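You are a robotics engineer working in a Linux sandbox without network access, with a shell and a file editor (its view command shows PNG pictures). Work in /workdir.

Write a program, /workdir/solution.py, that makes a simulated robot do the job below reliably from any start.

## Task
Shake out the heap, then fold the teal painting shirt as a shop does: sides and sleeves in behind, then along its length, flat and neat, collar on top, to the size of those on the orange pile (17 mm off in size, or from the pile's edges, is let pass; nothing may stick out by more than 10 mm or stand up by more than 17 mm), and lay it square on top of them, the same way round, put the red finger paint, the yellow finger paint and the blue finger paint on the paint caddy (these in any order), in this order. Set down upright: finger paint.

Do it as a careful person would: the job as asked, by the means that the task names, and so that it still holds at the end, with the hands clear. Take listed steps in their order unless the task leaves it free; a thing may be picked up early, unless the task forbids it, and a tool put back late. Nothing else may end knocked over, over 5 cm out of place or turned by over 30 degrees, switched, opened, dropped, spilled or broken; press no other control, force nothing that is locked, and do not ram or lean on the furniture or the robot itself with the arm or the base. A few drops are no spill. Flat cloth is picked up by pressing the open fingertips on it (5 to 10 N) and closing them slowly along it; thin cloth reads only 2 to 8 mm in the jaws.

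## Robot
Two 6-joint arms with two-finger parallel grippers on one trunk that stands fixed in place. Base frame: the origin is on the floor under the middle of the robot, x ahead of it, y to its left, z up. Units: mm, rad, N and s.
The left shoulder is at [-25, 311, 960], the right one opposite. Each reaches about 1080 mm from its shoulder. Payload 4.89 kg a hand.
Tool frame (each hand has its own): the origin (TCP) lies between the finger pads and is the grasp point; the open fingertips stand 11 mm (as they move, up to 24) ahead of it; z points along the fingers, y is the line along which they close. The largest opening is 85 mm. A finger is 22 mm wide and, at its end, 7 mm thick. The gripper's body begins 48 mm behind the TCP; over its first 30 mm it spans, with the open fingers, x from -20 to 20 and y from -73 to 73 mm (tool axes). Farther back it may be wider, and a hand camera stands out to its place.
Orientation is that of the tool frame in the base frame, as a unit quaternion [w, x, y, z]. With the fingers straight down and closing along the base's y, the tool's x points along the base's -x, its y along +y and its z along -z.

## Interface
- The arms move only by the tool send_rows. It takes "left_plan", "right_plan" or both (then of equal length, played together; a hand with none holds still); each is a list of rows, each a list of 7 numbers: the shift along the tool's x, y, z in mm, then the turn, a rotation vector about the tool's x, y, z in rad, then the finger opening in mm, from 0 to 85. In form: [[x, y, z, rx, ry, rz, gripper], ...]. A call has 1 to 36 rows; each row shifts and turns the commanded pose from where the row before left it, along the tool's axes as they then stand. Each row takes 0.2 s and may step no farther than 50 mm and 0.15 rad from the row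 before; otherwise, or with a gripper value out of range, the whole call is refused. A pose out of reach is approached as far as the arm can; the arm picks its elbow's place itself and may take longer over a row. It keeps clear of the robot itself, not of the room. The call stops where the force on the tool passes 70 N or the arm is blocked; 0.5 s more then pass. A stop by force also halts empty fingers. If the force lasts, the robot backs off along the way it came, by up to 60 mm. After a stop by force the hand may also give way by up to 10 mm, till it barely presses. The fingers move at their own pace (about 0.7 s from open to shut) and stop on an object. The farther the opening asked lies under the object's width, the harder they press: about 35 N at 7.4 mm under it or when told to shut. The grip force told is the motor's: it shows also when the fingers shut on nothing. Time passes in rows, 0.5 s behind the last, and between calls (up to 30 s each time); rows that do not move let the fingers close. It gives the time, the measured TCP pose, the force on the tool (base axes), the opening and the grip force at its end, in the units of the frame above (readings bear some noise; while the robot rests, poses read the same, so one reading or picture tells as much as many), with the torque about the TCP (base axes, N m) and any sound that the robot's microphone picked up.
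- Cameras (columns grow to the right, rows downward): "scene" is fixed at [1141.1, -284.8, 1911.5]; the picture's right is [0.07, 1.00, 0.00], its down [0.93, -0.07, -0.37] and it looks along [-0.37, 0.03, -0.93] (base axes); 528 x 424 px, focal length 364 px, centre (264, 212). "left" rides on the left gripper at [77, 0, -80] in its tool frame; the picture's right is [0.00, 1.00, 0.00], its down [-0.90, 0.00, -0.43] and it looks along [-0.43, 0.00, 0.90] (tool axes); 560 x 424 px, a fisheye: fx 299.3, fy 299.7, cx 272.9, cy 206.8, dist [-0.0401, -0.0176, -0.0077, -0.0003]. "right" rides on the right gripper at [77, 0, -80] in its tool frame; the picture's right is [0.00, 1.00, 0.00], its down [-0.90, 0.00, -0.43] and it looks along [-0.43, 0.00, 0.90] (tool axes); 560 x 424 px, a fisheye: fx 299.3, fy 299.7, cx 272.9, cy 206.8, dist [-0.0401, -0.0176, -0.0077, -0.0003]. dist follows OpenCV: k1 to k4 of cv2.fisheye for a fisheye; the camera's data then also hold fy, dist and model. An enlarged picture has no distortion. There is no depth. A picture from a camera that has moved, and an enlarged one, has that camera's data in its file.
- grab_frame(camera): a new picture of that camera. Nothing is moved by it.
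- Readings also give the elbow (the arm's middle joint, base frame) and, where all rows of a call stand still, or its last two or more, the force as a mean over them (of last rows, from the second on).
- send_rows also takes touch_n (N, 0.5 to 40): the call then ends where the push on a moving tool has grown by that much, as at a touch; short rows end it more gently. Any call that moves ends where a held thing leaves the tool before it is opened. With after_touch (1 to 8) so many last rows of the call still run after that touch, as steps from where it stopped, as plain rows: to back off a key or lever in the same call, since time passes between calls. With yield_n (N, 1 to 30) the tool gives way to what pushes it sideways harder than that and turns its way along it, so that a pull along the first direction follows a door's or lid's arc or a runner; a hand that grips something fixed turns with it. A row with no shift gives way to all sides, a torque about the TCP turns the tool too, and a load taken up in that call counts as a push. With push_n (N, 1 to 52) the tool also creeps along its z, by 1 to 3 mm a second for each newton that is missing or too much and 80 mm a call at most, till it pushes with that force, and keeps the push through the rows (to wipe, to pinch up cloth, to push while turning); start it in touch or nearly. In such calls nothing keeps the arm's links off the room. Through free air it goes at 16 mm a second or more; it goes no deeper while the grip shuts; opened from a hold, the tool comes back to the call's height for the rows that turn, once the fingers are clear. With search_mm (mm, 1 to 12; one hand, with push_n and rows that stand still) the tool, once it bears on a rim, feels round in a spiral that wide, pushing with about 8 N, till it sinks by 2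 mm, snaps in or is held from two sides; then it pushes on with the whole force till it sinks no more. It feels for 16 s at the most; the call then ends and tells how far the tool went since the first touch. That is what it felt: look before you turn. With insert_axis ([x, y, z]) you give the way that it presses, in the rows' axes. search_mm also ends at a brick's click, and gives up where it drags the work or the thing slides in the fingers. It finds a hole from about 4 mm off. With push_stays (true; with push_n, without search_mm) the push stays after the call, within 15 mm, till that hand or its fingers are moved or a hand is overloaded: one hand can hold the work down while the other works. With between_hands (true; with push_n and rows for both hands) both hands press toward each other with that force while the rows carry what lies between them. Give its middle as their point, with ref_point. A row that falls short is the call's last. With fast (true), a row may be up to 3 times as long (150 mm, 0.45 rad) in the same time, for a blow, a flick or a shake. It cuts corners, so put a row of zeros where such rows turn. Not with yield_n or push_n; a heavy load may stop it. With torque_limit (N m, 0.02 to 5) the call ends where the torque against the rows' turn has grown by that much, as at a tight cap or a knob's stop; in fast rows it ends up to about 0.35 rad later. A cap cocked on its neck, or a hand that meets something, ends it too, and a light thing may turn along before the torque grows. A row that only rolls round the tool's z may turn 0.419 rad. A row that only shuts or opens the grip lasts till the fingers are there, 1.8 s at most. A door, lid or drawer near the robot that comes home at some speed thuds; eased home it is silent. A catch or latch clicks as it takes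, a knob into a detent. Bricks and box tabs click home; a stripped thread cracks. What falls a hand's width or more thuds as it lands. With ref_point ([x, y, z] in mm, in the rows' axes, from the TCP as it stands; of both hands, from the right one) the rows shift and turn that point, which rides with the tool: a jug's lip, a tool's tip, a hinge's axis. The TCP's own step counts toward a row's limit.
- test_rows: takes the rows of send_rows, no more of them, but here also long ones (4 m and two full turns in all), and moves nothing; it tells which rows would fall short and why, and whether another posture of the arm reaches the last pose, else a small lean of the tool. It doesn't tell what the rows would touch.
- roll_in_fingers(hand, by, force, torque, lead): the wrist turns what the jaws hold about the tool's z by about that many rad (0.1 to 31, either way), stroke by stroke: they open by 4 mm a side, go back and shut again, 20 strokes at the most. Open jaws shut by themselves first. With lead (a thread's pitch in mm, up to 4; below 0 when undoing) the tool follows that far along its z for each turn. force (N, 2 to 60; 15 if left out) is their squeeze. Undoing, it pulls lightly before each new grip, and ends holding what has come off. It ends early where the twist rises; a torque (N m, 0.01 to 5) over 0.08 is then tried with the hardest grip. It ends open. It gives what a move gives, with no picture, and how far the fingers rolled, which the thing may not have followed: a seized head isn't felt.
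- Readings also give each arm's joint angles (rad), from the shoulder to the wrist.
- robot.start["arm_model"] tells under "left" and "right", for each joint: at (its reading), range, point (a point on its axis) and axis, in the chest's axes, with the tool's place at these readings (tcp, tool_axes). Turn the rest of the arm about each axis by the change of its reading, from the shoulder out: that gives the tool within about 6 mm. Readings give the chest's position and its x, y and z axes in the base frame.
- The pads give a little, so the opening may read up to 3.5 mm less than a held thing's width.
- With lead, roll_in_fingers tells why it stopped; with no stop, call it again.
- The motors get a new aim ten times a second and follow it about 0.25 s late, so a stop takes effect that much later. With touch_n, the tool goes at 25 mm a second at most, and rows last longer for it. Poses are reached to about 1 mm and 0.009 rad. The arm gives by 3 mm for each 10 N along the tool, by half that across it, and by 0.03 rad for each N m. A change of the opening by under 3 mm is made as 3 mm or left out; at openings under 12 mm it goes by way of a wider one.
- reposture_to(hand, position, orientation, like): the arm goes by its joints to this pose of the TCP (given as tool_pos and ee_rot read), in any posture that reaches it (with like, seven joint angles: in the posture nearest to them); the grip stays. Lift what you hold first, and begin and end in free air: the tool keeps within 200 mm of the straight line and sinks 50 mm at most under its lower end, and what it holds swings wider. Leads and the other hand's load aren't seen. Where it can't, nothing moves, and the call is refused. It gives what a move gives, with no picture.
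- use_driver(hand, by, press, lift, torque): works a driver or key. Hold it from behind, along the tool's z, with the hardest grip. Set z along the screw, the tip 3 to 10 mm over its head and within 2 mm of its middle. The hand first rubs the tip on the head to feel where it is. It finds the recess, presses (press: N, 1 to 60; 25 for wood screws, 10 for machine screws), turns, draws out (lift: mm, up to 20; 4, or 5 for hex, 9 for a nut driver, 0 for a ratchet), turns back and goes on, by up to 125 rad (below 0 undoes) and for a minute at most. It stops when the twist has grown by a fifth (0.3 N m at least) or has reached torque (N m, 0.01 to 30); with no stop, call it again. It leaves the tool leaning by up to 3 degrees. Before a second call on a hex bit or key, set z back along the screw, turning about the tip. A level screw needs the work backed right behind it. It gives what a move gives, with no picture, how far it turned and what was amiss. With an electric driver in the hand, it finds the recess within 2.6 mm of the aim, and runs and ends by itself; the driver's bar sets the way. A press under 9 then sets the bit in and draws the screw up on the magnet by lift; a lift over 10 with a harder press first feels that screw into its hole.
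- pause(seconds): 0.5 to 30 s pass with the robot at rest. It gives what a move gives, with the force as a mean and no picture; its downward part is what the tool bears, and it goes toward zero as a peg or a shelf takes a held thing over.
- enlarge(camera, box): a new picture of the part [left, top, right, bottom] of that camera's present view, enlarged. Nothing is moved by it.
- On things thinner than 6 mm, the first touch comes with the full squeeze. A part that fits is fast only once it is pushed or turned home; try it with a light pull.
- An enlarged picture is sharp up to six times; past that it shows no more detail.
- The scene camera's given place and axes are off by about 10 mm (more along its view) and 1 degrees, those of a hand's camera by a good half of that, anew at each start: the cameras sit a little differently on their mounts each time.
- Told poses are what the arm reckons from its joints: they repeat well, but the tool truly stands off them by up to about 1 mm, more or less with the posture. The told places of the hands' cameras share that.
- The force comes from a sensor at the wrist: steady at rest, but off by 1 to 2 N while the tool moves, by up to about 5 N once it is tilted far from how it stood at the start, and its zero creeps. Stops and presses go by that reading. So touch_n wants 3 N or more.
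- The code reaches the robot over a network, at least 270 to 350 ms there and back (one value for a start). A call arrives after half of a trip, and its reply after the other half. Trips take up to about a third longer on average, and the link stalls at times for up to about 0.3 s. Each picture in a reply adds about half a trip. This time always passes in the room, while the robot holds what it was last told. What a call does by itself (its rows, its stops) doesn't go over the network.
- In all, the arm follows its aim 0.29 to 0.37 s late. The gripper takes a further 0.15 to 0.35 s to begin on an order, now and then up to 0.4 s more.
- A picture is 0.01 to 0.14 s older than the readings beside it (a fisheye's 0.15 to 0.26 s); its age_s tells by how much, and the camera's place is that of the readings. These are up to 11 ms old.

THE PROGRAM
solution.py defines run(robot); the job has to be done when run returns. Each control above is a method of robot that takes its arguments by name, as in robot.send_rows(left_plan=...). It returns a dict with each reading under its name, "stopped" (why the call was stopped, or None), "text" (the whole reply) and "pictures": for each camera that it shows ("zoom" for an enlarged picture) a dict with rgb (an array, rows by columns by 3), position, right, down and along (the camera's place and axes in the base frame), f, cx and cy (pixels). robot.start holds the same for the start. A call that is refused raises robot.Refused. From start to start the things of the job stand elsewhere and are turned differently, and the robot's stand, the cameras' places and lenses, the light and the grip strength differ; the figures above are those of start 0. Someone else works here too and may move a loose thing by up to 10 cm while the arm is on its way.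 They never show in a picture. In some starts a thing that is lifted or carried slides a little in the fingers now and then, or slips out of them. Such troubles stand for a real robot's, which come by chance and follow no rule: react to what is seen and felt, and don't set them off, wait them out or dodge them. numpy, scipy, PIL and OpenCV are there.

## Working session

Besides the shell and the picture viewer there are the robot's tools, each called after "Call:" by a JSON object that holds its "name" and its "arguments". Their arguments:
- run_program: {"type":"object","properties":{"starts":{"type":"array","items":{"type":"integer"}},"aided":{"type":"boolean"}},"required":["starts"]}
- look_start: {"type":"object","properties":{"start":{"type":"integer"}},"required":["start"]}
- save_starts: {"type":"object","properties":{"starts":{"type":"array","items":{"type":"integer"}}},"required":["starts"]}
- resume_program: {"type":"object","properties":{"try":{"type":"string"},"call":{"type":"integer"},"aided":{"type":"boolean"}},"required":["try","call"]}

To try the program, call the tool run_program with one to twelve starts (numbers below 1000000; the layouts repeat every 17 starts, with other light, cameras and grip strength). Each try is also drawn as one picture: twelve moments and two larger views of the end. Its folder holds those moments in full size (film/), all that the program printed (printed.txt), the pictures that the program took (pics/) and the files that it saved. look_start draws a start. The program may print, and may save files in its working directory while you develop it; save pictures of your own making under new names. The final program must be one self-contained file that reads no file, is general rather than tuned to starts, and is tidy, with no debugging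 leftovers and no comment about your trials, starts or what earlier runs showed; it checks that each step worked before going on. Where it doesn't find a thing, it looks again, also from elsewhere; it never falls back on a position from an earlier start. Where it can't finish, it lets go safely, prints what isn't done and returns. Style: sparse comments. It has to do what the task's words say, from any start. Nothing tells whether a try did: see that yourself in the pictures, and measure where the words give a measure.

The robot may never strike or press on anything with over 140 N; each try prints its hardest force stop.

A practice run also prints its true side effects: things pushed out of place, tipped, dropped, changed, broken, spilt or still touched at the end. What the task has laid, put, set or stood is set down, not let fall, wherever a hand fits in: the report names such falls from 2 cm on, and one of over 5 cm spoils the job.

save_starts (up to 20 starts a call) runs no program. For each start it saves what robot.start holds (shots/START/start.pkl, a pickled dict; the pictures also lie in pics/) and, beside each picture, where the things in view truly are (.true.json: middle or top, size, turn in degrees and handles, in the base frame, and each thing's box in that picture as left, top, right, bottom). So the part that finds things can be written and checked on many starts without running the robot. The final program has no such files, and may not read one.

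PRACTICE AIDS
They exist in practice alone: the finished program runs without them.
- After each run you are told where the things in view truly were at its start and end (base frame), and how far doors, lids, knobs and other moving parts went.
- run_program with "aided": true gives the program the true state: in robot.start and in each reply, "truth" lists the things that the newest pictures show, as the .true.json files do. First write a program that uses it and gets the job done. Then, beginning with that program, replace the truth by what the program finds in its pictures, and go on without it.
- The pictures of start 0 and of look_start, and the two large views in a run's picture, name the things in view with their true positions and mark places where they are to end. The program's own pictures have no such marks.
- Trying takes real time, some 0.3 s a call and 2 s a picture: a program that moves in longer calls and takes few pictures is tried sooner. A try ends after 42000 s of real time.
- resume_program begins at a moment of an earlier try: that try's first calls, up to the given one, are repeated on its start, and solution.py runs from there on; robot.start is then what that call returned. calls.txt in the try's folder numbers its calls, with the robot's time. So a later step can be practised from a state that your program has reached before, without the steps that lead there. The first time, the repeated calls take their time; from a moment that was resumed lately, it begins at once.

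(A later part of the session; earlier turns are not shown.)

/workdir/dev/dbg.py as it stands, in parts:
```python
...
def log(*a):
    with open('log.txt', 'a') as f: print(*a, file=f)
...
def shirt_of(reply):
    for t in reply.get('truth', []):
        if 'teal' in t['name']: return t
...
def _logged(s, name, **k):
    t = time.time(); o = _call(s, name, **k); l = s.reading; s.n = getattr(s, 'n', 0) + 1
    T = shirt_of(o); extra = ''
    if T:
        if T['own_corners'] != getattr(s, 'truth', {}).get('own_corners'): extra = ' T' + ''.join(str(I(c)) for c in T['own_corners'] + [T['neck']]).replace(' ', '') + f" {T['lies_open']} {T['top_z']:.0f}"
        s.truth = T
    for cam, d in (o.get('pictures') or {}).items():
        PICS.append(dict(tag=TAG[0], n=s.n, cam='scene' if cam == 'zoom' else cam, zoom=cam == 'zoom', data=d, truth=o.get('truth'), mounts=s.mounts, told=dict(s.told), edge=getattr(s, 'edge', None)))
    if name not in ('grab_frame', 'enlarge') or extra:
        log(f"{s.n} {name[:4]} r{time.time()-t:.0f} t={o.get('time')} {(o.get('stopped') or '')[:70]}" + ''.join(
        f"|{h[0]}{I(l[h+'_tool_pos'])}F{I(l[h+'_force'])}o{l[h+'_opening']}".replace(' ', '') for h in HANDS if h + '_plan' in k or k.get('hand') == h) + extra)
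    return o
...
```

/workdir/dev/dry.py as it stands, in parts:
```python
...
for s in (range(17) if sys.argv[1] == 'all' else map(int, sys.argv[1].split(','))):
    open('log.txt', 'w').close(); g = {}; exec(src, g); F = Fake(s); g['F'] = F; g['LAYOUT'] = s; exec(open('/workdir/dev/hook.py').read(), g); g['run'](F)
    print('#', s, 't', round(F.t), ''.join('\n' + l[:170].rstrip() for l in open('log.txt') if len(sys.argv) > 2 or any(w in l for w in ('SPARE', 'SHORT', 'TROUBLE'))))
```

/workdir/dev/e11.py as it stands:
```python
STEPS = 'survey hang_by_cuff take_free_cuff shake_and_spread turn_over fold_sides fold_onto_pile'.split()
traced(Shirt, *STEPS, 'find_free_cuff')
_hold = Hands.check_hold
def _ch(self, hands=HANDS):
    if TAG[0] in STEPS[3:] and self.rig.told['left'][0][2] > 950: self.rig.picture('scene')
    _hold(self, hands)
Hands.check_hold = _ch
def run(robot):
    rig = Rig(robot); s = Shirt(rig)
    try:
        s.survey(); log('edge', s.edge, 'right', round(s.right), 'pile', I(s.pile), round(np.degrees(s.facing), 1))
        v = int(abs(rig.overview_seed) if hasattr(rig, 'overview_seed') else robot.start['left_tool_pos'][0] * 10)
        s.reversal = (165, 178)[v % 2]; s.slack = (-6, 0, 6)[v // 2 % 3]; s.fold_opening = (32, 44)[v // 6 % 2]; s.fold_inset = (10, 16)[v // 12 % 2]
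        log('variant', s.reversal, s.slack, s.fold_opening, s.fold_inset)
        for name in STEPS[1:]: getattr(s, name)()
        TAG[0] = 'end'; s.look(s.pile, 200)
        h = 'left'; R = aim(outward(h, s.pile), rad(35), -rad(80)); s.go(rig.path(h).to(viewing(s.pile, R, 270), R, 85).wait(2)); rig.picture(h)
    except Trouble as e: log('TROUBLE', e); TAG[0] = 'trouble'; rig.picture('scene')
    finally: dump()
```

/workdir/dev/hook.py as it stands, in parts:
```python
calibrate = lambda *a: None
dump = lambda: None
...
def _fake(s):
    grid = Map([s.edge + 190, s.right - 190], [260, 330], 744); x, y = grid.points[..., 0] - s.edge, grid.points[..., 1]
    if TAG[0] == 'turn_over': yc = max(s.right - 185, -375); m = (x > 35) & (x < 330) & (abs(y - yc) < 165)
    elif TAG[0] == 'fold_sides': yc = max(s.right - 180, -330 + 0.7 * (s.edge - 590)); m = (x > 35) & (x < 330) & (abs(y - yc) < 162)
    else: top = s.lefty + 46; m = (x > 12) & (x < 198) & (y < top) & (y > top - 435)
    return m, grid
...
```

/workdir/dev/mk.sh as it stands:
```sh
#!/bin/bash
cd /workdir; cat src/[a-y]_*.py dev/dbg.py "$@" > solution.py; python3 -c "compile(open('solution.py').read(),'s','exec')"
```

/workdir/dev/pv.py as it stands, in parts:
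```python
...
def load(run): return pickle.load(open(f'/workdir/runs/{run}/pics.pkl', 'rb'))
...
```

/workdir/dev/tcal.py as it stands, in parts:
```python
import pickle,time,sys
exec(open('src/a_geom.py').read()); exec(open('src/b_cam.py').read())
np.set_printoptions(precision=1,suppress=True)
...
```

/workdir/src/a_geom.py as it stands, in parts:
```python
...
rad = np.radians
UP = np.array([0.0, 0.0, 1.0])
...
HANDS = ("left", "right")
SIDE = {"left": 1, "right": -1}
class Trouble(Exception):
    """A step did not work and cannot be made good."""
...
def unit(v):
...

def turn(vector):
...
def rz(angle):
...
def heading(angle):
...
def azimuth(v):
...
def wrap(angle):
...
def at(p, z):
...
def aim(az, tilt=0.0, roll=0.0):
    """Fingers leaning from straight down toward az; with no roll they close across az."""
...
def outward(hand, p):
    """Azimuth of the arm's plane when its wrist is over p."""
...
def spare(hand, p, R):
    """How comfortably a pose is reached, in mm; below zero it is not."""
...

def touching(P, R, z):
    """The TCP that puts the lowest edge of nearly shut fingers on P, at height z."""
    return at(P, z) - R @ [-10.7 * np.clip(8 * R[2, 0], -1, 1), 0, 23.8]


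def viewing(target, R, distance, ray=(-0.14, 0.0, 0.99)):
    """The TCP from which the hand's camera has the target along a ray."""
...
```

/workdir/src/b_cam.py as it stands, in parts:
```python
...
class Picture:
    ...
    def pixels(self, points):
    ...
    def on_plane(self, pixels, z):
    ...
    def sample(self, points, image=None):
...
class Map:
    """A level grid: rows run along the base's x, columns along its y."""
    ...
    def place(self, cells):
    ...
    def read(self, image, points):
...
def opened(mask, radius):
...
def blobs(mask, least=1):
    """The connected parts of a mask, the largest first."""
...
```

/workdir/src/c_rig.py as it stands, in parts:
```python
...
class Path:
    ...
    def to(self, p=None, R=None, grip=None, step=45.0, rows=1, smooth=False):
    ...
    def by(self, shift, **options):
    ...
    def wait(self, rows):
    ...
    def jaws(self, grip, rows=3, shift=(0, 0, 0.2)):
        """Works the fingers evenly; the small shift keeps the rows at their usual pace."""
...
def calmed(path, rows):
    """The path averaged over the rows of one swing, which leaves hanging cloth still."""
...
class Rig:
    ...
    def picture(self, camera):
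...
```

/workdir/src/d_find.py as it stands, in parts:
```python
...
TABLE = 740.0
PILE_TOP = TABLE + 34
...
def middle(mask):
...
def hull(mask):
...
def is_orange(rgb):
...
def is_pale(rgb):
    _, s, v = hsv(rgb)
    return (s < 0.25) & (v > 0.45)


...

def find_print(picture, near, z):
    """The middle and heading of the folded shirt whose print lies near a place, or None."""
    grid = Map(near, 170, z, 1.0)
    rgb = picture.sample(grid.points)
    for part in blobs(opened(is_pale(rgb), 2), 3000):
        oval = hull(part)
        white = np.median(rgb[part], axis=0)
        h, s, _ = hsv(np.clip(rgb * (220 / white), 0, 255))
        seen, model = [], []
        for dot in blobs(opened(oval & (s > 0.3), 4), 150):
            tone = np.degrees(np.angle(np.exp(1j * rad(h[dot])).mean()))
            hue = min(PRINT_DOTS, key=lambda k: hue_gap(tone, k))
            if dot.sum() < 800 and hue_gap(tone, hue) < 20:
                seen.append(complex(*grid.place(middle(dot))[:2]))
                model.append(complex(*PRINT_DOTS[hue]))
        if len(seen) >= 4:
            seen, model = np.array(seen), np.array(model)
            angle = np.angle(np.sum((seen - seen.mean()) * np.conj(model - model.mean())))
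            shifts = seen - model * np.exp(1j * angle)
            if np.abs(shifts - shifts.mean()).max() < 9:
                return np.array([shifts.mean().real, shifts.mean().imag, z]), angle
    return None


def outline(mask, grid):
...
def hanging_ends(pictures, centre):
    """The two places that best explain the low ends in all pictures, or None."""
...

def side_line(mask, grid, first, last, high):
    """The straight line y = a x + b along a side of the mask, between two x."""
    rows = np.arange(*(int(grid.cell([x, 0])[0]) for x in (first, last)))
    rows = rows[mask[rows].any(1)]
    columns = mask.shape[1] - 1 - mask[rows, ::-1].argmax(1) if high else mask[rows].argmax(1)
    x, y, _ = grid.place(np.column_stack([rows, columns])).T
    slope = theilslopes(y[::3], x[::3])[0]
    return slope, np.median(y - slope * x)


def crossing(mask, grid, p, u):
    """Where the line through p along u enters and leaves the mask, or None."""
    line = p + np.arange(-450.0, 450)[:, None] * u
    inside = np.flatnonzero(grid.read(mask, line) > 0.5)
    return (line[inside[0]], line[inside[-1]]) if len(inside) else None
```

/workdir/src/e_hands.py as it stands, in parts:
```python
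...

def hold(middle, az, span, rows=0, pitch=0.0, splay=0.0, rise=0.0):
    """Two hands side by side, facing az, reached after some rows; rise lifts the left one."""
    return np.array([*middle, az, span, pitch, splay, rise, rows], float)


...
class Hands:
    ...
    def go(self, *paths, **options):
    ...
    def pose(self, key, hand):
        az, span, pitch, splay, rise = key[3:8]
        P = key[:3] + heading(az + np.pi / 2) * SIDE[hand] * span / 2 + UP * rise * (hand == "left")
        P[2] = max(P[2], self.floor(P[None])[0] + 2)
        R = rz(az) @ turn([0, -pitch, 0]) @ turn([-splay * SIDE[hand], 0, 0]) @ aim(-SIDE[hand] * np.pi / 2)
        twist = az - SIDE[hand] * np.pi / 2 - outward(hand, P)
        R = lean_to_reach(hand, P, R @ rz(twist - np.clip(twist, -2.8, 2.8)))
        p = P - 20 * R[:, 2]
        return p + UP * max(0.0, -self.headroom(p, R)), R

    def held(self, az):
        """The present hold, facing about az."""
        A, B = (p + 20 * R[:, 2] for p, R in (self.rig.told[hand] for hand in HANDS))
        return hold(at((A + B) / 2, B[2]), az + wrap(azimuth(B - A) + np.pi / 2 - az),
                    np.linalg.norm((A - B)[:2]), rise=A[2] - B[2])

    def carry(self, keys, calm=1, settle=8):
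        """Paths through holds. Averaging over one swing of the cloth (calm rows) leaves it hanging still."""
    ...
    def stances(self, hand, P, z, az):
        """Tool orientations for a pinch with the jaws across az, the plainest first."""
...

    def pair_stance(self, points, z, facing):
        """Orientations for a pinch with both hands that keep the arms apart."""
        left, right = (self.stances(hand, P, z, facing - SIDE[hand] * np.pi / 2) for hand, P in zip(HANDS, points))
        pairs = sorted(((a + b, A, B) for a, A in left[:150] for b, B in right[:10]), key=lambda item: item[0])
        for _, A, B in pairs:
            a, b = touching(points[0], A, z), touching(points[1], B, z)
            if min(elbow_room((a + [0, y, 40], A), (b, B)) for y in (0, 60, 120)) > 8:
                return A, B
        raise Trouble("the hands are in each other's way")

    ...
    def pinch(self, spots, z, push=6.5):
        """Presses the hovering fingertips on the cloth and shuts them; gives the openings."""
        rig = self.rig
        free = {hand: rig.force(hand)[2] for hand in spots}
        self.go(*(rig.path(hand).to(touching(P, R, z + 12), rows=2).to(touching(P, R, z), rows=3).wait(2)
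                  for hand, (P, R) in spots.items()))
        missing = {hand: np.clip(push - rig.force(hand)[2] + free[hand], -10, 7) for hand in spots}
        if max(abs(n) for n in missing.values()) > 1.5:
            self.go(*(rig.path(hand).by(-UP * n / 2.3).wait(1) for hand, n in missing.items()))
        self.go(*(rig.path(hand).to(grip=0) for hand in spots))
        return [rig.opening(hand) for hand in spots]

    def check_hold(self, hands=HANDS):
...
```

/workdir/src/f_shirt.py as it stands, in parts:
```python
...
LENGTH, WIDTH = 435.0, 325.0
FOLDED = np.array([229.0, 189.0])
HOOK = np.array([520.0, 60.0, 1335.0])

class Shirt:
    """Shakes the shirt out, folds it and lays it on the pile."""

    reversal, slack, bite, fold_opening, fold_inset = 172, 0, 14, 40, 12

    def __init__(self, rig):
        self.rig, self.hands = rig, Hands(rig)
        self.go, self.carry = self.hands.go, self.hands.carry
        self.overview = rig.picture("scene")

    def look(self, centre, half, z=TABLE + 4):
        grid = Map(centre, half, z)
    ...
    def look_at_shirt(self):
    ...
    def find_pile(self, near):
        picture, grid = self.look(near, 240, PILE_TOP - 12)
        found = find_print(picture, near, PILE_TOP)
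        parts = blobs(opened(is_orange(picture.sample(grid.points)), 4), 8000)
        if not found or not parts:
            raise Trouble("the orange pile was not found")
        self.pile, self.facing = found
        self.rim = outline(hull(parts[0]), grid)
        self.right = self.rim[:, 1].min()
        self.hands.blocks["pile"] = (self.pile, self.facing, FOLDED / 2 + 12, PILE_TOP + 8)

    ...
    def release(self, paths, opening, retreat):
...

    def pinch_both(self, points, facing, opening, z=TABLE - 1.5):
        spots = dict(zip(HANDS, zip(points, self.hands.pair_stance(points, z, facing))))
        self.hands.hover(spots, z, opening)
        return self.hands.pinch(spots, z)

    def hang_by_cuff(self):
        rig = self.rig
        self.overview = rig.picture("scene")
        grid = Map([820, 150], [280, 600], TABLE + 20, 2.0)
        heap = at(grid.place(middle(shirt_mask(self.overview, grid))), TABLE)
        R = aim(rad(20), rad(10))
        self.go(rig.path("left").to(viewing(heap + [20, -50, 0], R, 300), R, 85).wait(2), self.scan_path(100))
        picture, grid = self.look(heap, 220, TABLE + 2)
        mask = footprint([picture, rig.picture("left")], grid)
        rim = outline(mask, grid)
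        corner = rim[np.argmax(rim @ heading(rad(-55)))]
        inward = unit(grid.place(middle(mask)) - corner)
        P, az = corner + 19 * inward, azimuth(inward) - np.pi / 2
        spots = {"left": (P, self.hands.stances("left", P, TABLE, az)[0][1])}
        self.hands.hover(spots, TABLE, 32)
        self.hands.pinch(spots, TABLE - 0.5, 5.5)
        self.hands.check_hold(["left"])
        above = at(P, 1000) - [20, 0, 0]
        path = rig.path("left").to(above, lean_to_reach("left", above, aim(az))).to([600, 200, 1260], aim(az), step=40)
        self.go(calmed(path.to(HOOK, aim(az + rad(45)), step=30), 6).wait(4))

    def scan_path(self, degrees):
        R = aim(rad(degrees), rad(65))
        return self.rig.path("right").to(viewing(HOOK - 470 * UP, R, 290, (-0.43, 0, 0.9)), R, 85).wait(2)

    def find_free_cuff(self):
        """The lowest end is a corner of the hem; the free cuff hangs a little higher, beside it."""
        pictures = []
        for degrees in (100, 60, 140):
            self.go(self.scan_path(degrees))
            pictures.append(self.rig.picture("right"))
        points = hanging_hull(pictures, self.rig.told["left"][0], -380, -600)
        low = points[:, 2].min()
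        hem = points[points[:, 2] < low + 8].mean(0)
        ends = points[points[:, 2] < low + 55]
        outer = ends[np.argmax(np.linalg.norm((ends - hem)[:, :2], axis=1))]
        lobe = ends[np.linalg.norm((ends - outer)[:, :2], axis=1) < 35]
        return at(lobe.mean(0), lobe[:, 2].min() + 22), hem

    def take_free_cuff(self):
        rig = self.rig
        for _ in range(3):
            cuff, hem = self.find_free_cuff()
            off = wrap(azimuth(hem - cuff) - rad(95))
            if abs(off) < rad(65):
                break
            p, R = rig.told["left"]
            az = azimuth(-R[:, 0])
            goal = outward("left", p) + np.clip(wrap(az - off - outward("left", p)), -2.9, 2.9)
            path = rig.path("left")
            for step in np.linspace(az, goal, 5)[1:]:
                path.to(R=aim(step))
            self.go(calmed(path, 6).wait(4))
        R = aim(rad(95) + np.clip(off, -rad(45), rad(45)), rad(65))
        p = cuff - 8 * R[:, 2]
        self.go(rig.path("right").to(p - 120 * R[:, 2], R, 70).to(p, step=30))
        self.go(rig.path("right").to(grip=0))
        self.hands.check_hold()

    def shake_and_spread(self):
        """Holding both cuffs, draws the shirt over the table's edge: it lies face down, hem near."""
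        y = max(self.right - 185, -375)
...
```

View /workdir/runs/015_start38/film.png

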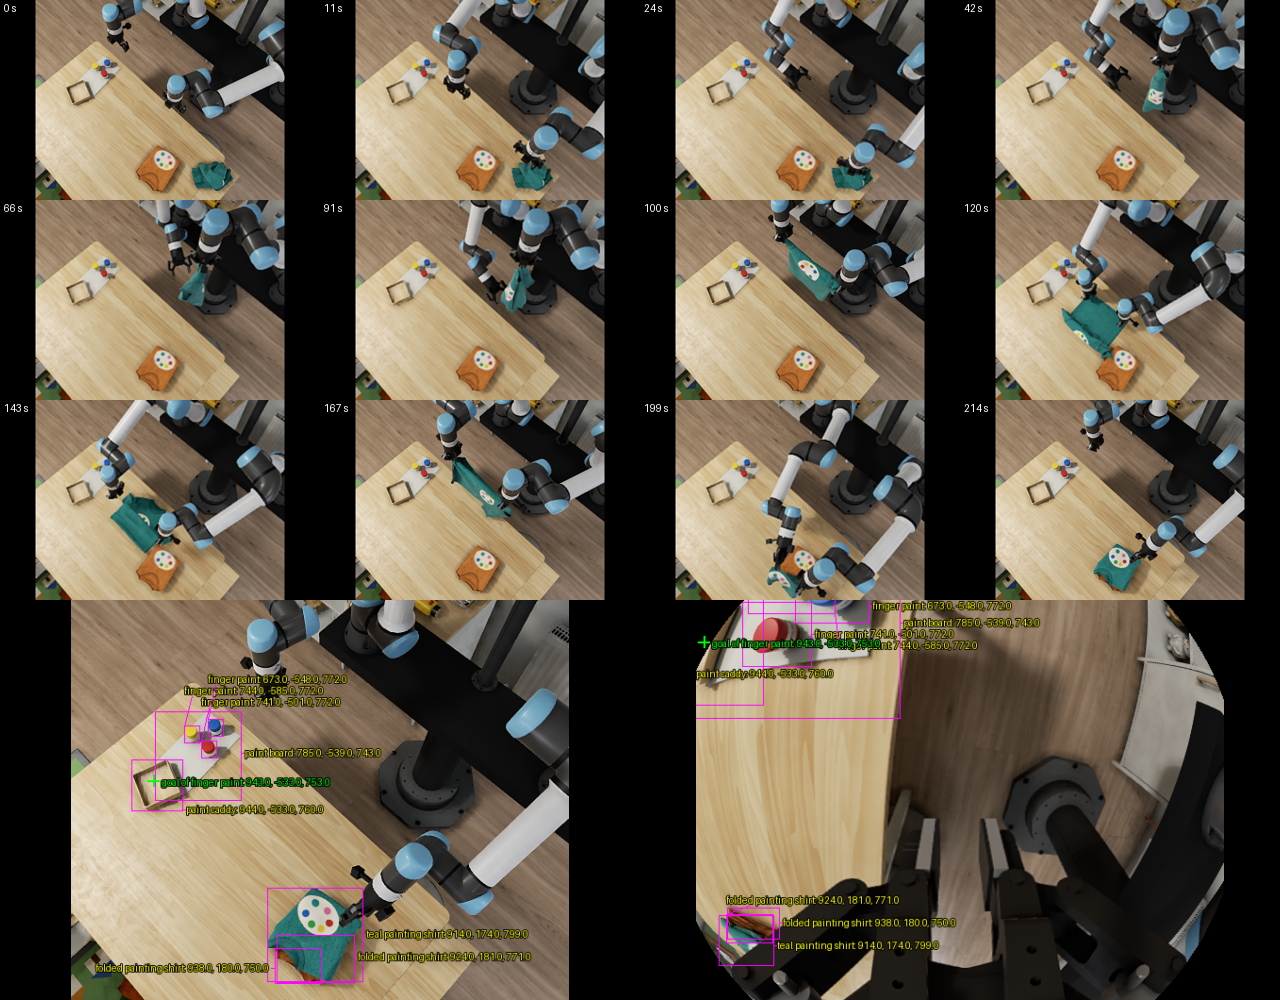

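```bash
cd /workdir && python3 - <<'E'
def sub(p, *pairs):
    s=open(p).read()
    for a,b in zip(pairs[::2],pairs[1::2]):
        assert s.count(a)==1,(p,a,s.count(a)); s=s.replace(a,b)
    open(p,'w').write(s)
sub('src/a_geom.py','''def touching(P, R, z):
    """The TCP that puts the lowest edge of nearly shut fingers on P, at height z."""
    return at(P, z) - R @ [-10.7 * np.clip(8 * R[2, 0], -1, 1), 0, 23.8]
''','''def fingertips(opening):
    """How far the fingertips stand ahead of the TCP."""
    return np.sqrt(57 ** 2 - (opening / 2 - 6.3) ** 2) - 33


def touching(P, R, z, opening=20):
    """The TCP that puts the lowest edge of the fingers on P, at height z."""
    return at(P, z) - R @ [-10.7 * np.clip(8 * R[2, 0], -1, 1), 0, fingertips(opening)]
''')
sub('src/d_find.py','''    return (s < 0.25) & (v > 0.45)''','''    return (s < 0.3) & (v > 0.25)''',
'''def find_print(picture, near, z):
    """The middle and heading of the folded shirt whose print lies near a place, or None."""
    grid = Map(near, 170, z, 1.0)
    rgb = picture.sample(grid.points)
    for part in blobs(opened(is_pale(rgb), 2), 3000):
''','''def find_print(picture, grid, shirt):
    """The middle and heading of the folded shirt that a mask covers, by its print, or None."""
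    rgb = picture.sample(grid.points)
    for part in blobs(opened(is_pale(rgb) & hull(shirt), 2), 3000):
''','shifts.mean().imag, z])','shifts.mean().imag, grid.z])')
s=open('src/d_find.py').read(); a=s.index('def side_line'); b=s.index('def crossing')
s=s[:a]+'''def side_of(mask, grid, p, u, first, last):
    """The mask's edge to the left of the line through p along u, between two distances: a point and a direction."""
    v, along = np.cross(UP, u), np.arange(first, last, 4.0)
    inside = grid.read(mask, p + along[:, None, None] * u + np.arange(-260.0, 260)[:, None] * v) > 0.5
    along, aside = along[inside.any(1)], 259.5 - inside[inside.any(1), ::-1].argmax(1)
    if len(along) < 5:
        raise Trouble("the shirt does not lie as it should")
    slope = theilslopes(aside, along)[0]
    return p + np.median(aside - slope * along) * v, unit(u + slope * v)


def meet(p, u, q, v):
    return p + u * np.cross(q - p, v)[2] / np.cross(u, v)[2]


'''+s[b:]
open('src/d_find.py','w').write(s)
sub('src/e_hands.py','''def hold(middle, az, span, rows=0, pitch=0.0, splay=0.0, rise=0.0):
    """Two hands side by side, facing az, reached after some rows; rise lifts the left one."""
    return np.array([*middle, az, span, pitch, splay, rise, rows], float)
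''','''def hold(middle, az, span, rows=0, pitch=0.0, splay=0.0, rise=0.0, yaws=(-90, 90)):
    """Two hands side by side, facing az, reached after some rows; rise lifts the left one."""
    return np.array([*middle, az, span, pitch, splay, rise, *rad(yaws), rows], float)
''','''        R = rz(az) @ turn([0, -pitch, 0]) @ turn([-splay * SIDE[hand], 0, 0]) @ aim(-SIDE[hand] * np.pi / 2)
        twist = az - SIDE[hand] * np.pi / 2 - outward(hand, P)
''','''        yaw = key[8 + HANDS.index(hand)]
        R = rz(az) @ turn([0, -pitch, 0]) @ turn([-splay * SIDE[hand], 0, 0]) @ aim(yaw)
        twist = az + yaw - outward(hand, P)
''','def held(self, az):','def held(self, az, **options):','rise=A[2] - B[2])','rise=A[2] - B[2], **options)',
'def pair_stance(self, points, z, facing):','def pair_stance(self, points, z, yaws):',
'''(self.stances(hand, P, z, facing - SIDE[hand] * np.pi / 2) for hand, P in zip(HANDS, points))''','''(self.stances(hand, P, z, yaw) for hand, P, yaw in zip(HANDS, points, yaws))''',
'''        self.go(*(rig.path(hand).to(touching(P, R, z + 12), rows=2).to(touching(P, R, z), rows=3).wait(2)
                  for hand, (P, R) in spots.items()))
''','''        opening = max(rig.grip[hand] for hand in spots)
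        self.go(*(rig.path(hand).to(touching(P, R, z + 12), rows=2).to(touching(P, R, z, opening), rows=3).wait(2)
                  for hand, (P, R) in spots.items()))
''','''        self.go(*(rig.path(hand).to(grip=0) for hand in spots))
''','''        if opening > 40:
            # The fingertips advance as they shut, so the hand gives way.
            back = fingertips(32) - fingertips(opening)
            self.go(*(rig.path(hand).jaws((opening + 32) / 2, 3).jaws(32, 3, -0.6 * back * R[:, 2]).by(-0.4 * back * R[:, 2], rows=2)
                      for hand, (_, R) in spots.items()))
        self.go(*(rig.path(hand).to(grip=0) for hand in spots))
''')
s=open('src/f_shirt.py').read()
a=s.index('    def scan_path')
s=s[:a]+'''    def scan_path(self, degrees):
        R = aim(rad(degrees), rad(60))
        return self.rig.path("right").to(viewing(HOOK - 480 * UP, R, 290, (-0.43, 0, 0.9)), R, 85).wait(2)

    def find_free_cuff(self):
        """Two ends hang lowest: a corner of the hem, and the free cuff on the side away from the neck."""
        pictures = []
        for degrees in (55, 85, 115, 140):
            self.go(self.scan_path(degrees))
            pictures.append(self.rig.picture("right"))
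        p, R = self.rig.told["left"]
        ends = hanging_ends(pictures, p - 480 * UP)
        if ends is None:
            raise Trouble("the shirt does not hang from the hand")
        gap = ends[0] - ends[1]
        return ends if np.cos(azimuth(gap) - azimuth(-R[:, 0]) + rad(100)) + gap[2] / 30 > 0 else ends[::-1]

    def take_free_cuff(self):
        rig = self.rig
        cuff, hem = self.find_free_cuff()
        R = aim(rad(95) + np.clip(wrap(azimuth(hem - cuff) - rad(95)), -rad(45), rad(45)), rad(65))
        p = cuff + 20 * UP - 10 * R[:, 2]
        self.go(rig.path("right").to(p - 110 * R[:, 2], R, 60).to(p, step=30))
        self.go(rig.path("right").to(grip=0))
        self.hands.check_hold()

    def shake_and_spread(self):
        """Holding both cuffs, draws the shirt over the table's edge: it lies face down, hem near."""
        y = max(self.right - 185, -375)

        def over(x, height, rows):
            return hold([self.edge + x, y, TABLE + height], 0, 410, rows, yaws=(80, 90))

        paths = self.hands.paths()
        for path in paths:
            path.to(*self.hands.pose(over(-70, 380, 0), path.hand), rows=20)
        self.go(*(calmed(path, 3) for path in paths))
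        self.hands.check_hold()
        shake = [over(-70, height, 1) for height in (380, 440, 440, 330, 330, 440, 440, 330, 330, 380, 380)]
        self.go(*self.carry(shake), fast=True)
        self.hands.check_hold()
        keys = [shake[-1], over(-70, 380, 2), over(-60, 130, 7), over(290, 170, 11), over(325, 50, 4)]
        self.release(self.carry(keys), 40, [0, 0, 30])

    def turn_over(self):
        """By the corners of the hem: the shirt then lies face up, collar near, with a pleat across it."""
        mask, grid = self.look_at_shirt()
        rim = outline(mask, grid)
        a, b = (rim[np.argmax(rim @ [-1, 0.8 * side, 0])] for side in (1, -1))
        v = unit(a - b)
        u = np.cross(v, UP)
        self.pinch_both([a + self.nip * (u - v), b + self.nip * (u + v)], azimuth(u) + rad([-90 - self.beta, 90 + self.beta]), 32)
        self.hands.check_hold()
        start = self.hands.held(0, yaws=(-90 - self.beta, 90 + self.beta))
        span, y = start[4] + 6, max(self.right - 180, -330 + 0.7 * (self.edge - 590))

        def over(x, height, rows, twist=0):
            return hold([self.edge + x, y, TABLE + height], 0, span, rows, yaws=(twist - 90, 90 - twist))

        keys = [start, hold(start[:3] + [20, 0, 60], start[3], span, 2, yaws=(-90 - 0.8 * self.beta, 90 + 0.8 * self.beta)),
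                over(90, 290, 6), over(40, 470, 5), over(18, 445, 2)]
        self.go(*self.carry(keys, 5))
        self.hands.check_hold()
        keys = [keys[-1], over(42, 418, 2), over(88, 385, 3), over(160, 310, 4), over(235, 235, 3), over(145, 160, 5),
                over(295, 30, 7, self.beta), over(322, self.drop, 2, self.beta)]
        self.release(self.carry(keys), 26, [self.comb, 0, 20 - 0.8 * self.comb])

    def fold_sides(self):
        """Lifts the shirt by one fold line, so that this side drops behind, and lays it down over the other side."""
        mask, grid = self.look_at_shirt()
        rim, centre = outline(mask, grid), grid.place(middle(mask))
        hem, v = side_of(mask, grid, centre, heading(-np.pi / 2), -110, 110)
        u = np.cross(UP, v)
        side = side_of(mask, grid, hem, -u, 35, 95)[0] if False else crossing(mask, grid, hem - 55 * u, v)[1] + 55 * u
        left, right = (rim[np.argmax(rim @ (-u + 0.25 * sign * v))] for sign in (-1, 1))
        across = unit(unit(right - left) + v)
        shoulder = crossing(mask, grid, right + (FOLD_LINE - 55) * across, np.cross(UP, across))[0]
        points = [shoulder + self.bite * u, side - (WIDTH / 2 - FOLD_LINE) * v - 19 * u]
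        self.pinch_both(points, [azimuth(u)] * 2, 30)
        self.hands.check_hold()
        span, near = LENGTH - 24 - self.bite - 19 - 6 - self.slack, self.edge + 25
        ahead = self.rim[self.rim[:, 0] < near + 215]
        top = min(self.right + 60, (ahead[:, 1] + 24 * (ahead[:, 0] > near + 165)).min(initial=np.inf) - 10)
        y, yaws = top - 24 - self.bite - 8 - span / 2, (-90, -90)

        def over(x, height, rows, pitch=0.0):
            return hold([near + x, y, TABLE + height], 0, span, rows, pitch, yaws=yaws)

        start = self.hands.held(np.pi / 2, yaws=yaws)
        keys = [start, hold(start[:3] + [0, 15, 50], start[3] - 0.1, start[4], 2, yaws=yaws),
                hold([near + 110, y + 60, TABLE + 200], 0.6, 320, 7, yaws=yaws), over(-75 if self.drag else 25, 370, 8)]
        self.go(*(path.wait(3) for path in self.carry(keys, 5)))
        self.hands.check_hold()
        keys = [keys[-1], over(-70, 200, 6), over(200, 200, 11), over(235, 175, 2, 0.2)] if self.drag else [
            keys[-1], over(38, 330, 2), over(225, 145, 10, 0.2)]
        keys += [over(205, 95, 3, 0.5), over(160, 58, 3, 0.8), over(75, 36, 5, 0.95)]
        self.go(*(path.wait(1) for path in self.carry(keys)))
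        self.hands.check_hold()
        mask, grid = self.look_at_shirt()
        far = side_of(mask, grid, keys[-1][:3], heading(-np.pi / 2), -span / 2 + 15, span / 2 - 15)
        ends = []
        for sign in (1, -1):
            P = at(keys[-1][:3] + [0, sign * span / 2, 0], TABLE + 14)
            width = meet(P, heading(0), *far)[0] - P[0] + 8
            ends.append(P - [np.clip(2 * (self.width - width), 15, P[0] - self.edge - 4), 0, 0])
        last = hold(np.mean(ends, 0), azimuth(ends[1] - ends[0]) + np.pi / 2, span, 5, 0.95, yaws=yaws)
        self.release(self.carry([keys[-1], last]), 14, [-20, 0, 20])

    def fold_onto_pile(self):
        """Lifts the strip by its middle, so that it hangs doubled, and lays it on the pile, collar first."""
        mask, grid = self.look_at_shirt()
        centre = grid.place(middle(mask))
        sides = [side_of(mask, grid, centre, heading(sign * np.pi / 2), -150, 150) for sign in (1, -1)]
        u = unit(sides[0][1] - sides[1][1])
        v = np.cross(u, UP)
        centre += (((outline(mask, grid) - centre) @ u).max() - 231) * u
        a, b = crossing(mask, grid, centre, v)
        a = a + max(self.fold_inset - 2, self.edge + 6 - a[0]) * v
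        self.pinch_both([a, b - self.fold_inset * v], azimuth(u) + rad([-90, 90]), self.fold_opening, TABLE + 1)
        self.hands.check_hold()
        start, u = self.hands.held(np.pi / 2), heading(self.facing)
        span, start[6] = start[4] + 2, 0.3

        def over(x, height, rows, pitch):
            return hold(self.pile + x * u + (8 + height) * UP, self.facing, span, rows, pitch, 0.15)

        ahead = next(x for x in range(118, 0, -4)
                     if min(spare(hand, *self.hands.pose(over(x, 228, 0, 0.3), hand)) for hand in HANDS) > 2)
        keys = [start, hold(start[:3] + [0, 10, 50], start[3] - 0.05, span, 2, splay=0.3),
                hold(start[:3] + [20, 60, 200], 0.9, span, 6, splay=0.25),
                hold(start[:3] + [40, 160, 300], 0.3, span, 6, splay=0.15), over(ahead - 15, 250, 9, 0.3), over(ahead, 228, 2, 0.3)]
        self.go(*(path.wait(2) for path in self.carry(keys, 4)))
        self.hands.check_hold()
        end = -112 + 0.84 * (self.fold_opening / 2 - 7)
        keys = [keys[-1], over(ahead - 8, 205, 1, 0.3), over(-10, 110, 6, 0.6), over(end + 23, 40, 4, 0.9), over(end, 14, 3, 1.0)]
        self.go(*self.carry(keys))
        self.look(self.pile, 200)
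        self.release(self.hands.paths(), 20, -34 * u + 18 * UP)
'''
open('src/f_shirt.py','w').write(s)
sub('src/f_shirt.py',"side_of(mask, grid, hem, -u, 35, 95)[0] if False else ","",
"HOOK = np.array([520.0, 60.0, 1335.0])","FOLD_LINE = 94.0\nHOOK = np.array([620.0, 20.0, 1345.0])",
"    reversal, slack, bite, fold_opening, fold_inset = 172, 0, 14, 40, 12","    slack, bite, fold_opening, fold_inset, nip, beta, drop, comb, drag, width = 0, 14, 44, 10, 15, 45, 12, 0, False, 180",
'''        picture, grid = self.look(near, 240, PILE_TOP - 12)
        found = find_print(picture, near, PILE_TOP)
        parts = blobs(opened(is_orange(picture.sample(grid.points)), 4), 8000)
        if not found or not parts:
''','''        picture, grid = self.look(near, 240, PILE_TOP)
        parts = blobs(opened(is_orange(picture.sample(grid.points)), 4), 8000)
        found = parts and find_print(picture, grid, parts[0])
        if not found:
''',"        self.rim = outline(hull(parts[0]), grid)\n","        self.rim = picture.on_plane(picture.pixels(outline(hull(parts[0]), grid)), PILE_TOP - 12)\n",
"def pinch_both(self, points, facing, opening","def pinch_both(self, points, yaws, opening","pair_stance(points, z, facing)","pair_stance(points, z, yaws)",
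"heading(rad(-55))","heading(rad(-72))","self.scan_path(100))","self.scan_path(55))",
".to([600, 200, 1260], aim(az), step=40)",".to([660, 180, 1260], aim(az), step=40)","aim(az + rad(45)), step=30","aim(rad(20)), step=30")
sub('dev/dbg.py',"""f" {T['lies_open']} {T['top_z']:.0f}\"""","""f" {T['lies_open']} {T['top_z']:.0f}\"""")
s=open('dev/e11.py').read(); a=s.index("        s.reversal"); b=s.index("        for name in STEPS")
s=s[:a]+'''        k = LAYOUT_OF(s, robot)
        s.beta, s.nip, s.drop, s.comb = [(45, 14, 12, 0), (45, 18, 25, 0), (65, 17, 15, 0), (0, 14, 8, 25)][k % 4]
        s.drag = bool(k // 4 % 2 if k < 8 else k % 2); s.fold_opening, s.fold_inset = [(44, 8), (56, 8), (56, 12)][k % 3]
        log('variant', k, 'beta', s.beta, s.nip, s.drop, s.comb, 'drag', s.drag, 'fold', s.fold_opening, s.fold_inset)
'''+s[b:]
s=s.replace("        v = int(abs(rig.overview_seed) if hasattr(rig, 'overview_seed') else robot.start['left_tool_pos'][0] * 10)\n","")
open('dev/e11.py','w').write(s)
E
python3 - <<'E'
import json
P={}
for s in range(17):
    th=json.load(open(f'/workdir/shots/{s}/pics/000_scene.true.json'))['things']
    t=[t for t in th if 'teal' in t['name']]; P[s]=[int(v) for v in t[0]['centre'][:2]] if t else None
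print(P)
E
grep -h "^1 grab" runs/015_start*/log.txt | cut -c1-50 | head -3
```

```text
{0: [737, 237], 1: [866, 495], 2: [747, 443], 3: [861, 192], 4: [735, 435], 5: [789, 138], 6: [748, 143], 7: [791, 491], 8: [802, 238], 9: [815, 247], 10: [850, 389], 11: [817, 239], 12: [799, 245], 13: [854, 490], 14: [787, 341], 15: [824, 398], 16: [788, 496]}
1 grab r1 t=None  T[652,223,742][729,241,741][783,
1 grab r1 t=None  T[781,479,742][858,499,741][914,
1 grab r2 t=None  T[660,436,742][739,448,741][785,
```

```bash
cd /workdir && cat >> dev/dbg.py <<'E'
HEAPS = {0: [737, 237], 1: [866, 495], 2: [747, 443], 3: [861, 192], 4: [735, 435], 5: [789, 138], 6: [748, 143], 7: [791, 491], 8: [802, 238], 9: [815, 247], 10: [850, 389], 11: [817, 239], 12: [799, 245], 13: [854, 490], 14: [787, 341], 15: [824, 398], 16: [788, 496]}
def layout_of(robot):
    T = shirt_of(robot.start)
    return min(HEAPS, key=lambda k: np.hypot(*np.subtract(HEAPS[k], T['centre'][:2]))) if T else globals().get('LAYOUT', 0)
E
sed -i 's/k = LAYOUT_OF(s, robot)/k = [0, 1, 2, 3, 4, 5, 6, 7, 8, 10, 11, 14, 9, 12, 13, 15, 16].index(layout_of(robot))/' dev/e11.py
python3 - <<'E'
p='/workdir/dev/hook.py'; s=open(p).read()
s=s.replace("""    elif TAG[0] == 'fold_sides': yc = max(s.right - 180, -330 + 0.7 * (s.edge - 590)); m = (x > 35) & (x < 330) & (abs(y - yc) < 162)
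""","""    elif TAG[0] == 'fold_sides' and s.rig.grip['left'] < 1: m = (x > 90) & (x < 235) & (abs(y - s.rig.told['left'][0][1] + 185) < 215)
    elif TAG[0] == 'fold_sides': yc = max(s.right - 180, -330 + 0.7 * (s.edge - 590)); m = (x > 35 + 0.6 * abs(abs(y - yc) - 55)) & (x < 335) & (abs(y - yc) < 162)
""").replace("(x > 12) & (x < 198)","(x > 22) & (x < 204)")
open(p,'w').write(s)
E
dev/mk.sh dev/e11.py && python3 dev/dry.py all; python3 dev/dry.py 3 v | cut -c1-130 | sed -n '/== turn_over/,$p'
```

```text
# 0 t 139 
   SPARE hang_by_cuff left 24 / 29 -34 [620, 20, 1345] [0.42 0.74 0.   0.   0.74 1.57 0.77] -34
   SPARE shake_and_spread left 0 / 22 -31 [618, 18, 1342] [0.43 0.74 0.   0.   0.74 1.57 0.83] -31
   SPARE fold_sides right 26 / 34 -34 [540, -585, 924] [-0.49  0.1   0.    2.24  2.71  1.79 -3.13] 461
# 1 t 139 
   SPARE hang_by_cuff left 28 / 33 -34 [620, 20, 1345] [0.42 0.74 0.   0.   0.74 1.57 0.77] -34
   SPARE shake_and_spread left 0 / 22 -30 [619, 22, 1342] [0.42 0.74 0.   0.   0.74 1.57 0.82] -30
   SPARE fold_sides right 22 / 34 -33 [600, -345, 903] [ 0.1   0.3   0.    2.19  2.92  2.05 -3.13] 440
# 2 t 141 
   SPARE hang_by_cuff left 25 / 30 -34 [620, 20, 1345] [0.42 0.74 0.   0.   0.74 1.57 0.77] -34
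   SPARE shake_and_spread left 0 / 22 -30 [618, 21, 1342] [0.42 0.74 0.   0.   0.74 1.57 0.83] -30
   SPARE gap fold_sides -9 11 / 15 [665, -218, 802] [846, -245, 864]
   SPARE fold_sides right 23 / 34 -19 [548, -388, 908] [-0.    0.16  0.    2.32  2.89  2.   -3.08] 489
# 3 t 139 
   SPARE hang_by_cuff left 27 / 32 -34 [620, 20, 1345] [0.42 0.74 0.   0.   0.74 1.57 0.77] -34
   SPARE shake_and_spread left 0 / 22 -32 [619, 17, 1342] [0.43 0.75 0.   0.   0.75 1.57 0.83] -32
   SPARE turn_over left 30 / 44 -3 [975, -135, 799] [ 0.42  1.65  0.    0.    2.45  1.56 -1.15] -3
   SPARE turn_over right 32 / 44 0 [987, -448, 828] [-0.17  1.41  0.    0.06  1.51  1.57 -1.75] 0
   SPARE fold_sides right 26 / 34 -21 [590, -645, 924] [-0.55  0.24  0.    2.08  2.69  1.77  3.09] 401
# 4 t 140 
   SPARE hang_by_cuff left 25 / 30 -34 [620, 20, 1345] [0.42 0.74 0.   0.   0.74 1.57 0.77] -34
   SPARE shake_and_spread left 0 / 22 -30 [618, 21, 1342] [0.42 0.74 0.   0.   0.74 1.57 0.82] -30
   SPARE gap fold_sides -7 11 / 14 [664, -187, 802] [876, -202, 856]
   SPARE fold_sides right 22 / 34 -36 [550, -354, 903] [0.09 0.21 0.   2.32 2.96 2.05 3.14] 490
# 5 t 140 
   SPARE hang_by_cuff left 25 / 30 -34 [620, 20, 1345] [0.42 0.74 0.   0.   0.74 1.57 0.77] -34
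   SPARE shake_and_spread left 0 / 22 -32 [618, 17, 1342] [0.43 0.75 0.   0.   0.75 1.57 0.83] -32
   SPARE fold_sides right 28 / 34 -26 [534, -711, 934] [-0.74  0.18  0.    2.05  2.51  1.7  -3.11] 393
# 6 t 143 
   SPARE hang_by_cuff left 25 / 30 -34 [620, 20, 1345] [0.42 0.74 0.   0.   0.74 1.57 0.77] -34
   SPARE shake_and_spread left 0 / 22 -32 [618, 17, 1342] [0.43 0.75 0.   0.   0.75 1.57 0.83] -32
   SPARE fold_sides right 27 / 34 -34 [537, -661, 929] [-0.65  0.14  0.    2.15  2.62  1.73  3.13] 427
# 7 t 140 
   SPARE hang_by_cuff left 27 / 32 -34 [620, 20, 1345] [0.42 0.74 0.   0.   0.74 1.57 0.77] -34
   SPARE shake_and_spread left 0 / 22 -30 [619, 22, 1342] [0.42 0.74 0.   0.   0.74 1.57 0.82] -30
   SPARE turn_over left 32 / 44 0 [983, 72, 827] [ 0.22  1.48  0.    0.    1.76  1.57 -1.35] 0
   SPARE fold_sides right 22 / 34 -33 [600, -355, 903] [0.08 0.29 0.   2.2  2.93 2.04 3.13] 444
# 8 t 140 
   SPARE hang_by_cuff left 25 / 30 -34 [620, 20, 1345] [0.42 0.74 0.   0.   0.74 1.57 0.77] -34
   SPARE shake_and_spread left 0 / 22 -31 [618, 18, 1342] [0.43 0.74 0.   0.   0.74 1.57 0.83] -31
   SPARE fold_sides right 25 / 34 -24 [542, -545, 918] [-0.4   0.1   0.    2.3   2.81  1.83  3.1 ] 480
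# 9 t 139 
   SPARE hang_by_cuff left 25 / 30 -34 [620, 20, 1345] [0.42 0.74 0.   0.   0.74 1.57 0.77] -34
   SPARE shake_and_spread left 0 / 22 -31 [618, 18, 1342] [0.43 0.74 0.   0.   0.74 1.57 0.83] -31
   SPARE fold_sides right 26 / 34 -29 [540, -577, 924] [-0.47  0.1   0.    2.25  2.7   1.8  -3.12] 462
# 10 t 140 
   SPARE hang_by_cuff left 27 / 32 -34 [620, 20, 1345] [0.42 0.74 0.   0.   0.74 1.57 0.77] -34
   SPARE shake_and_spread left 0 / 22 -31 [619, 20, 1342] [0.43 0.74 0.   0.   0.74 1.57 0.83] -31
   SPARE fold_sides right 24 / 34 -22 [595, -457, 913] [-0.16  0.22  0.    2.19  2.81  1.93 -3.09] 443
# 11 t 142 
   SPARE hang_by_cuff left 26 / 31 -34 [620, 20, 1345] [0.42 0.74 0.   0.   0.74 1.57 0.77] -34
   SPARE shake_and_spread left 0 / 22 -31 [618, 17, 1342] [0.43 0.75 0.   0.   0.75 1.57 0.83] -31
   SPARE fold_sides right 27 / 34 -24 [537, -632, 929] [-0.59  0.12  0.    2.17  2.61  1.75 -3.1 ] 436
# 12 t 140 
   SPARE hang_by_cuff left 25 / 30 -34 [620, 20, 1345] [0.42 0.74 0.   0.   0.74 1.57 0.77] -34
   SPARE shake_and_spread left 0 / 22 -31 [618, 18, 1342] [0.43 0.74 0.   0.   0.74 1.57 0.83] -31
   SPARE fold_sides right 26 / 34 -30 [540, -598, 924] [-0.52  0.11  0.    2.24  2.71  1.78  3.12] 459
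# 13 t 142 
   SPARE hang_by_cuff left 28 / 33 -34 [620, 20, 1345] [0.42 0.74 0.   0.   0.74 1.57 0.77] -34
   SPARE shake_and_spread left 0 / 22 -30 [619, 22, 1342] [0.42 0.74 0.   0.   0.74 1.57 0.82] -30
   SPARE fold_sides right 22 / 34 -20 [600, -325, 903] [ 0.14  0.31  0.    2.16  2.88  2.07 -3.09] 433
# 14 t 139 
   SPARE hang_by_cuff left 25 / 30 -34 [620, 20, 1345] [0.42 0.74 0.   0.   0.74 1.57 0.77] -34
   SPARE shake_and_spread left 0 / 22 -31 [618, 19, 1342] [0.43 0.74 0.   0.   0.74 1.57 0.83] -31
   SPARE turn_over left 32 / 44 0 [932, -70, 840] [ 0.38  1.48  0.    0.    1.83  1.57 -1.19] 0
   SPARE fold_sides right 24 / 34 -25 [545, -485, 913] [-0.25  0.12  0.    2.33  2.88  1.89  3.1 ] 494
# 15 t 139 
   SPARE hang_by_cuff left 26 / 31 -34 [620, 20, 1345] [0.42 0.74 0.   0.   0.74 1.57 0.77] -34
   SPARE shake_and_spread left 0 / 22 -31 [619, 21, 1342] [0.42 0.74 0.   0.   0.74 1.57 0.83] -31
   SPARE turn_over left 32 / 44 -2 [981, 10, 845] [ 0.29  1.48  0.    0.    1.87  1.57 -1.29] -2
   SPARE fold_sides right 23 / 34 -36 [598, -415, 908] [-0.06  0.25  0.    2.21  2.89  1.98  3.14] 448
# 16 t 139 
   SPARE hang_by_cuff left 27 / 32 -34 [620, 20, 1345] [0.42 0.74 0.   0.   0.74 1.57 0.77] -34
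   SPARE shake_and_spread left 0 / 22 -30 [619, 22, 1342] [0.42 0.74 0.   0.   0.74 1.57 0.82] -30
   SPARE fold_sides right 22 / 34 -20 [600, -325, 903] [ 0.14  0.31  0.    2.17  2.88  2.07 -3.09] 433
== turn_over
  spots ('left', [691, -225, 744], 'az', -90, 'tilt', 0) ('right', [691, -526, 744], 'az', 90, 'tilt', 0)
30 send r0 t=59.2 |l[691,-225,802]F[0,0,0]o32.0|r[691,-526,802]F[0,0,0]o32.0
31 send r0 t=61.8 |l[691,-225,762]F[0,0,6]o32.0|r[691,-526,762]F[0,0,6]o32.0
32 send r0 t=63.2 |l[691,-225,762]F[0,0,6]o3.4|r[691,-526,762]F[0,0,6]o3.4
33 send r0 t=68.2 |l[655,-138,1204]F[0,0,0]o3.4|r[659,-448,1205]F[0,0,0]o3.4
   SPARE turn_over left 30 / 44 -3 [975, -135, 799] [ 0.42  1.65  0.    0.    2.45  1.56 -1.15] -3
   SPARE turn_over right 32 / 44 0 [987, -448, 828] [-0.17  1.41  0.    0.06  1.51  1.57 -1.75] 0
35 send r0 t=76.6 |l[857,-115,886]F[0,0,0]o26.0|r[874,-509,864]F[0,0,0]o26.0
36 send r0 t=79.4 |l[541,-62,960]F[0,0,0]o26.0|r[571,-672,960]F[0,0,0]o26.0
== fold_sides
  spots ('left', [715, -390, 744], 'az', -20, 'tilt', 45) ('right', [956, -387, 744], 'az', 0, 'tilt', 15)
37 send r0 t=83.4 |l[706,-387,803]F[0,0,0]o30.0|r[960,-387,804]F[0,0,0]o30.0
38 send r0 t=86.0 |l[707,-387,763]F[0,0,6]o30.0|r[960,-387,764]F[0,0,6]o30.0
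39 send r0 t=87.4 |l[707,-387,763]F[0,0,6]o3.4|r[960,-387,764]F[0,0,6]o3.4
40 send r0 t=93.4 |l[686,-212,1129]F[0,0,0]o3.4|r[691,-589,1130]F[0,0,0]o3.4
42 send r0 t=99.4 |l[725,-217,788]F[0,0,0]o3.4|r[725,-589,788]F[0,0,0]o3.4
   SPARE fold_sides right 26 / 34 -21 [590, -645, 924] [-0.55  0.24  0.    2.08  2.69  1.77  3.09] 401
43 send r0 t=107.4 |l[541,-62,960]F[0,0,0]o14.0|r[571,-672,960]F[0,0,0]o14.0
== fold_onto_pile
  spots ('left', [670, -402, 744], 'az', -15, 'tilt', 40) ('right', [836, -402, 744], 'az', -200, 'tilt', 0)
44 send r0 t=111.0 |l[663,-400,806]F[0,0,0]o44.0|r[836,-402,805]F[0,0,0]o44.0
45 send r0 t=113.6 |l[664,-400,765]F[0,0,6]o44.0|r[836,-402,763]F[0,0,6]o44.0
46 send r0 t=116.4 |l[664,-400,766]F[0,0,6]o32.0|r[836,-402,764]F[0,0,6]o32.0
47 send r0 t=117.8 |l[664,-400,766]F[0,0,6]o3.4|r[836,-402,764]F[0,0,6]o3.4
48 send r0 t=125.0 |l[1035,-8,1020]F[0,0,0]o3.4|r[1018,-179,1027]F[0,0,0]o3.4
50 send r0 t=129.0 |l[819,19,807]F[0,0,0]o3.4|r[797,-148,807]F[0,0,0]o3.4
52 send r0 t=134.2 |l[541,-62,960]F[0,0,0]o20.0|r[571,-672,960]F[0,0,0]o20.0
54 send r0 t=139.0 |l[843,-6,931]F[0,0,0]o85.0
```

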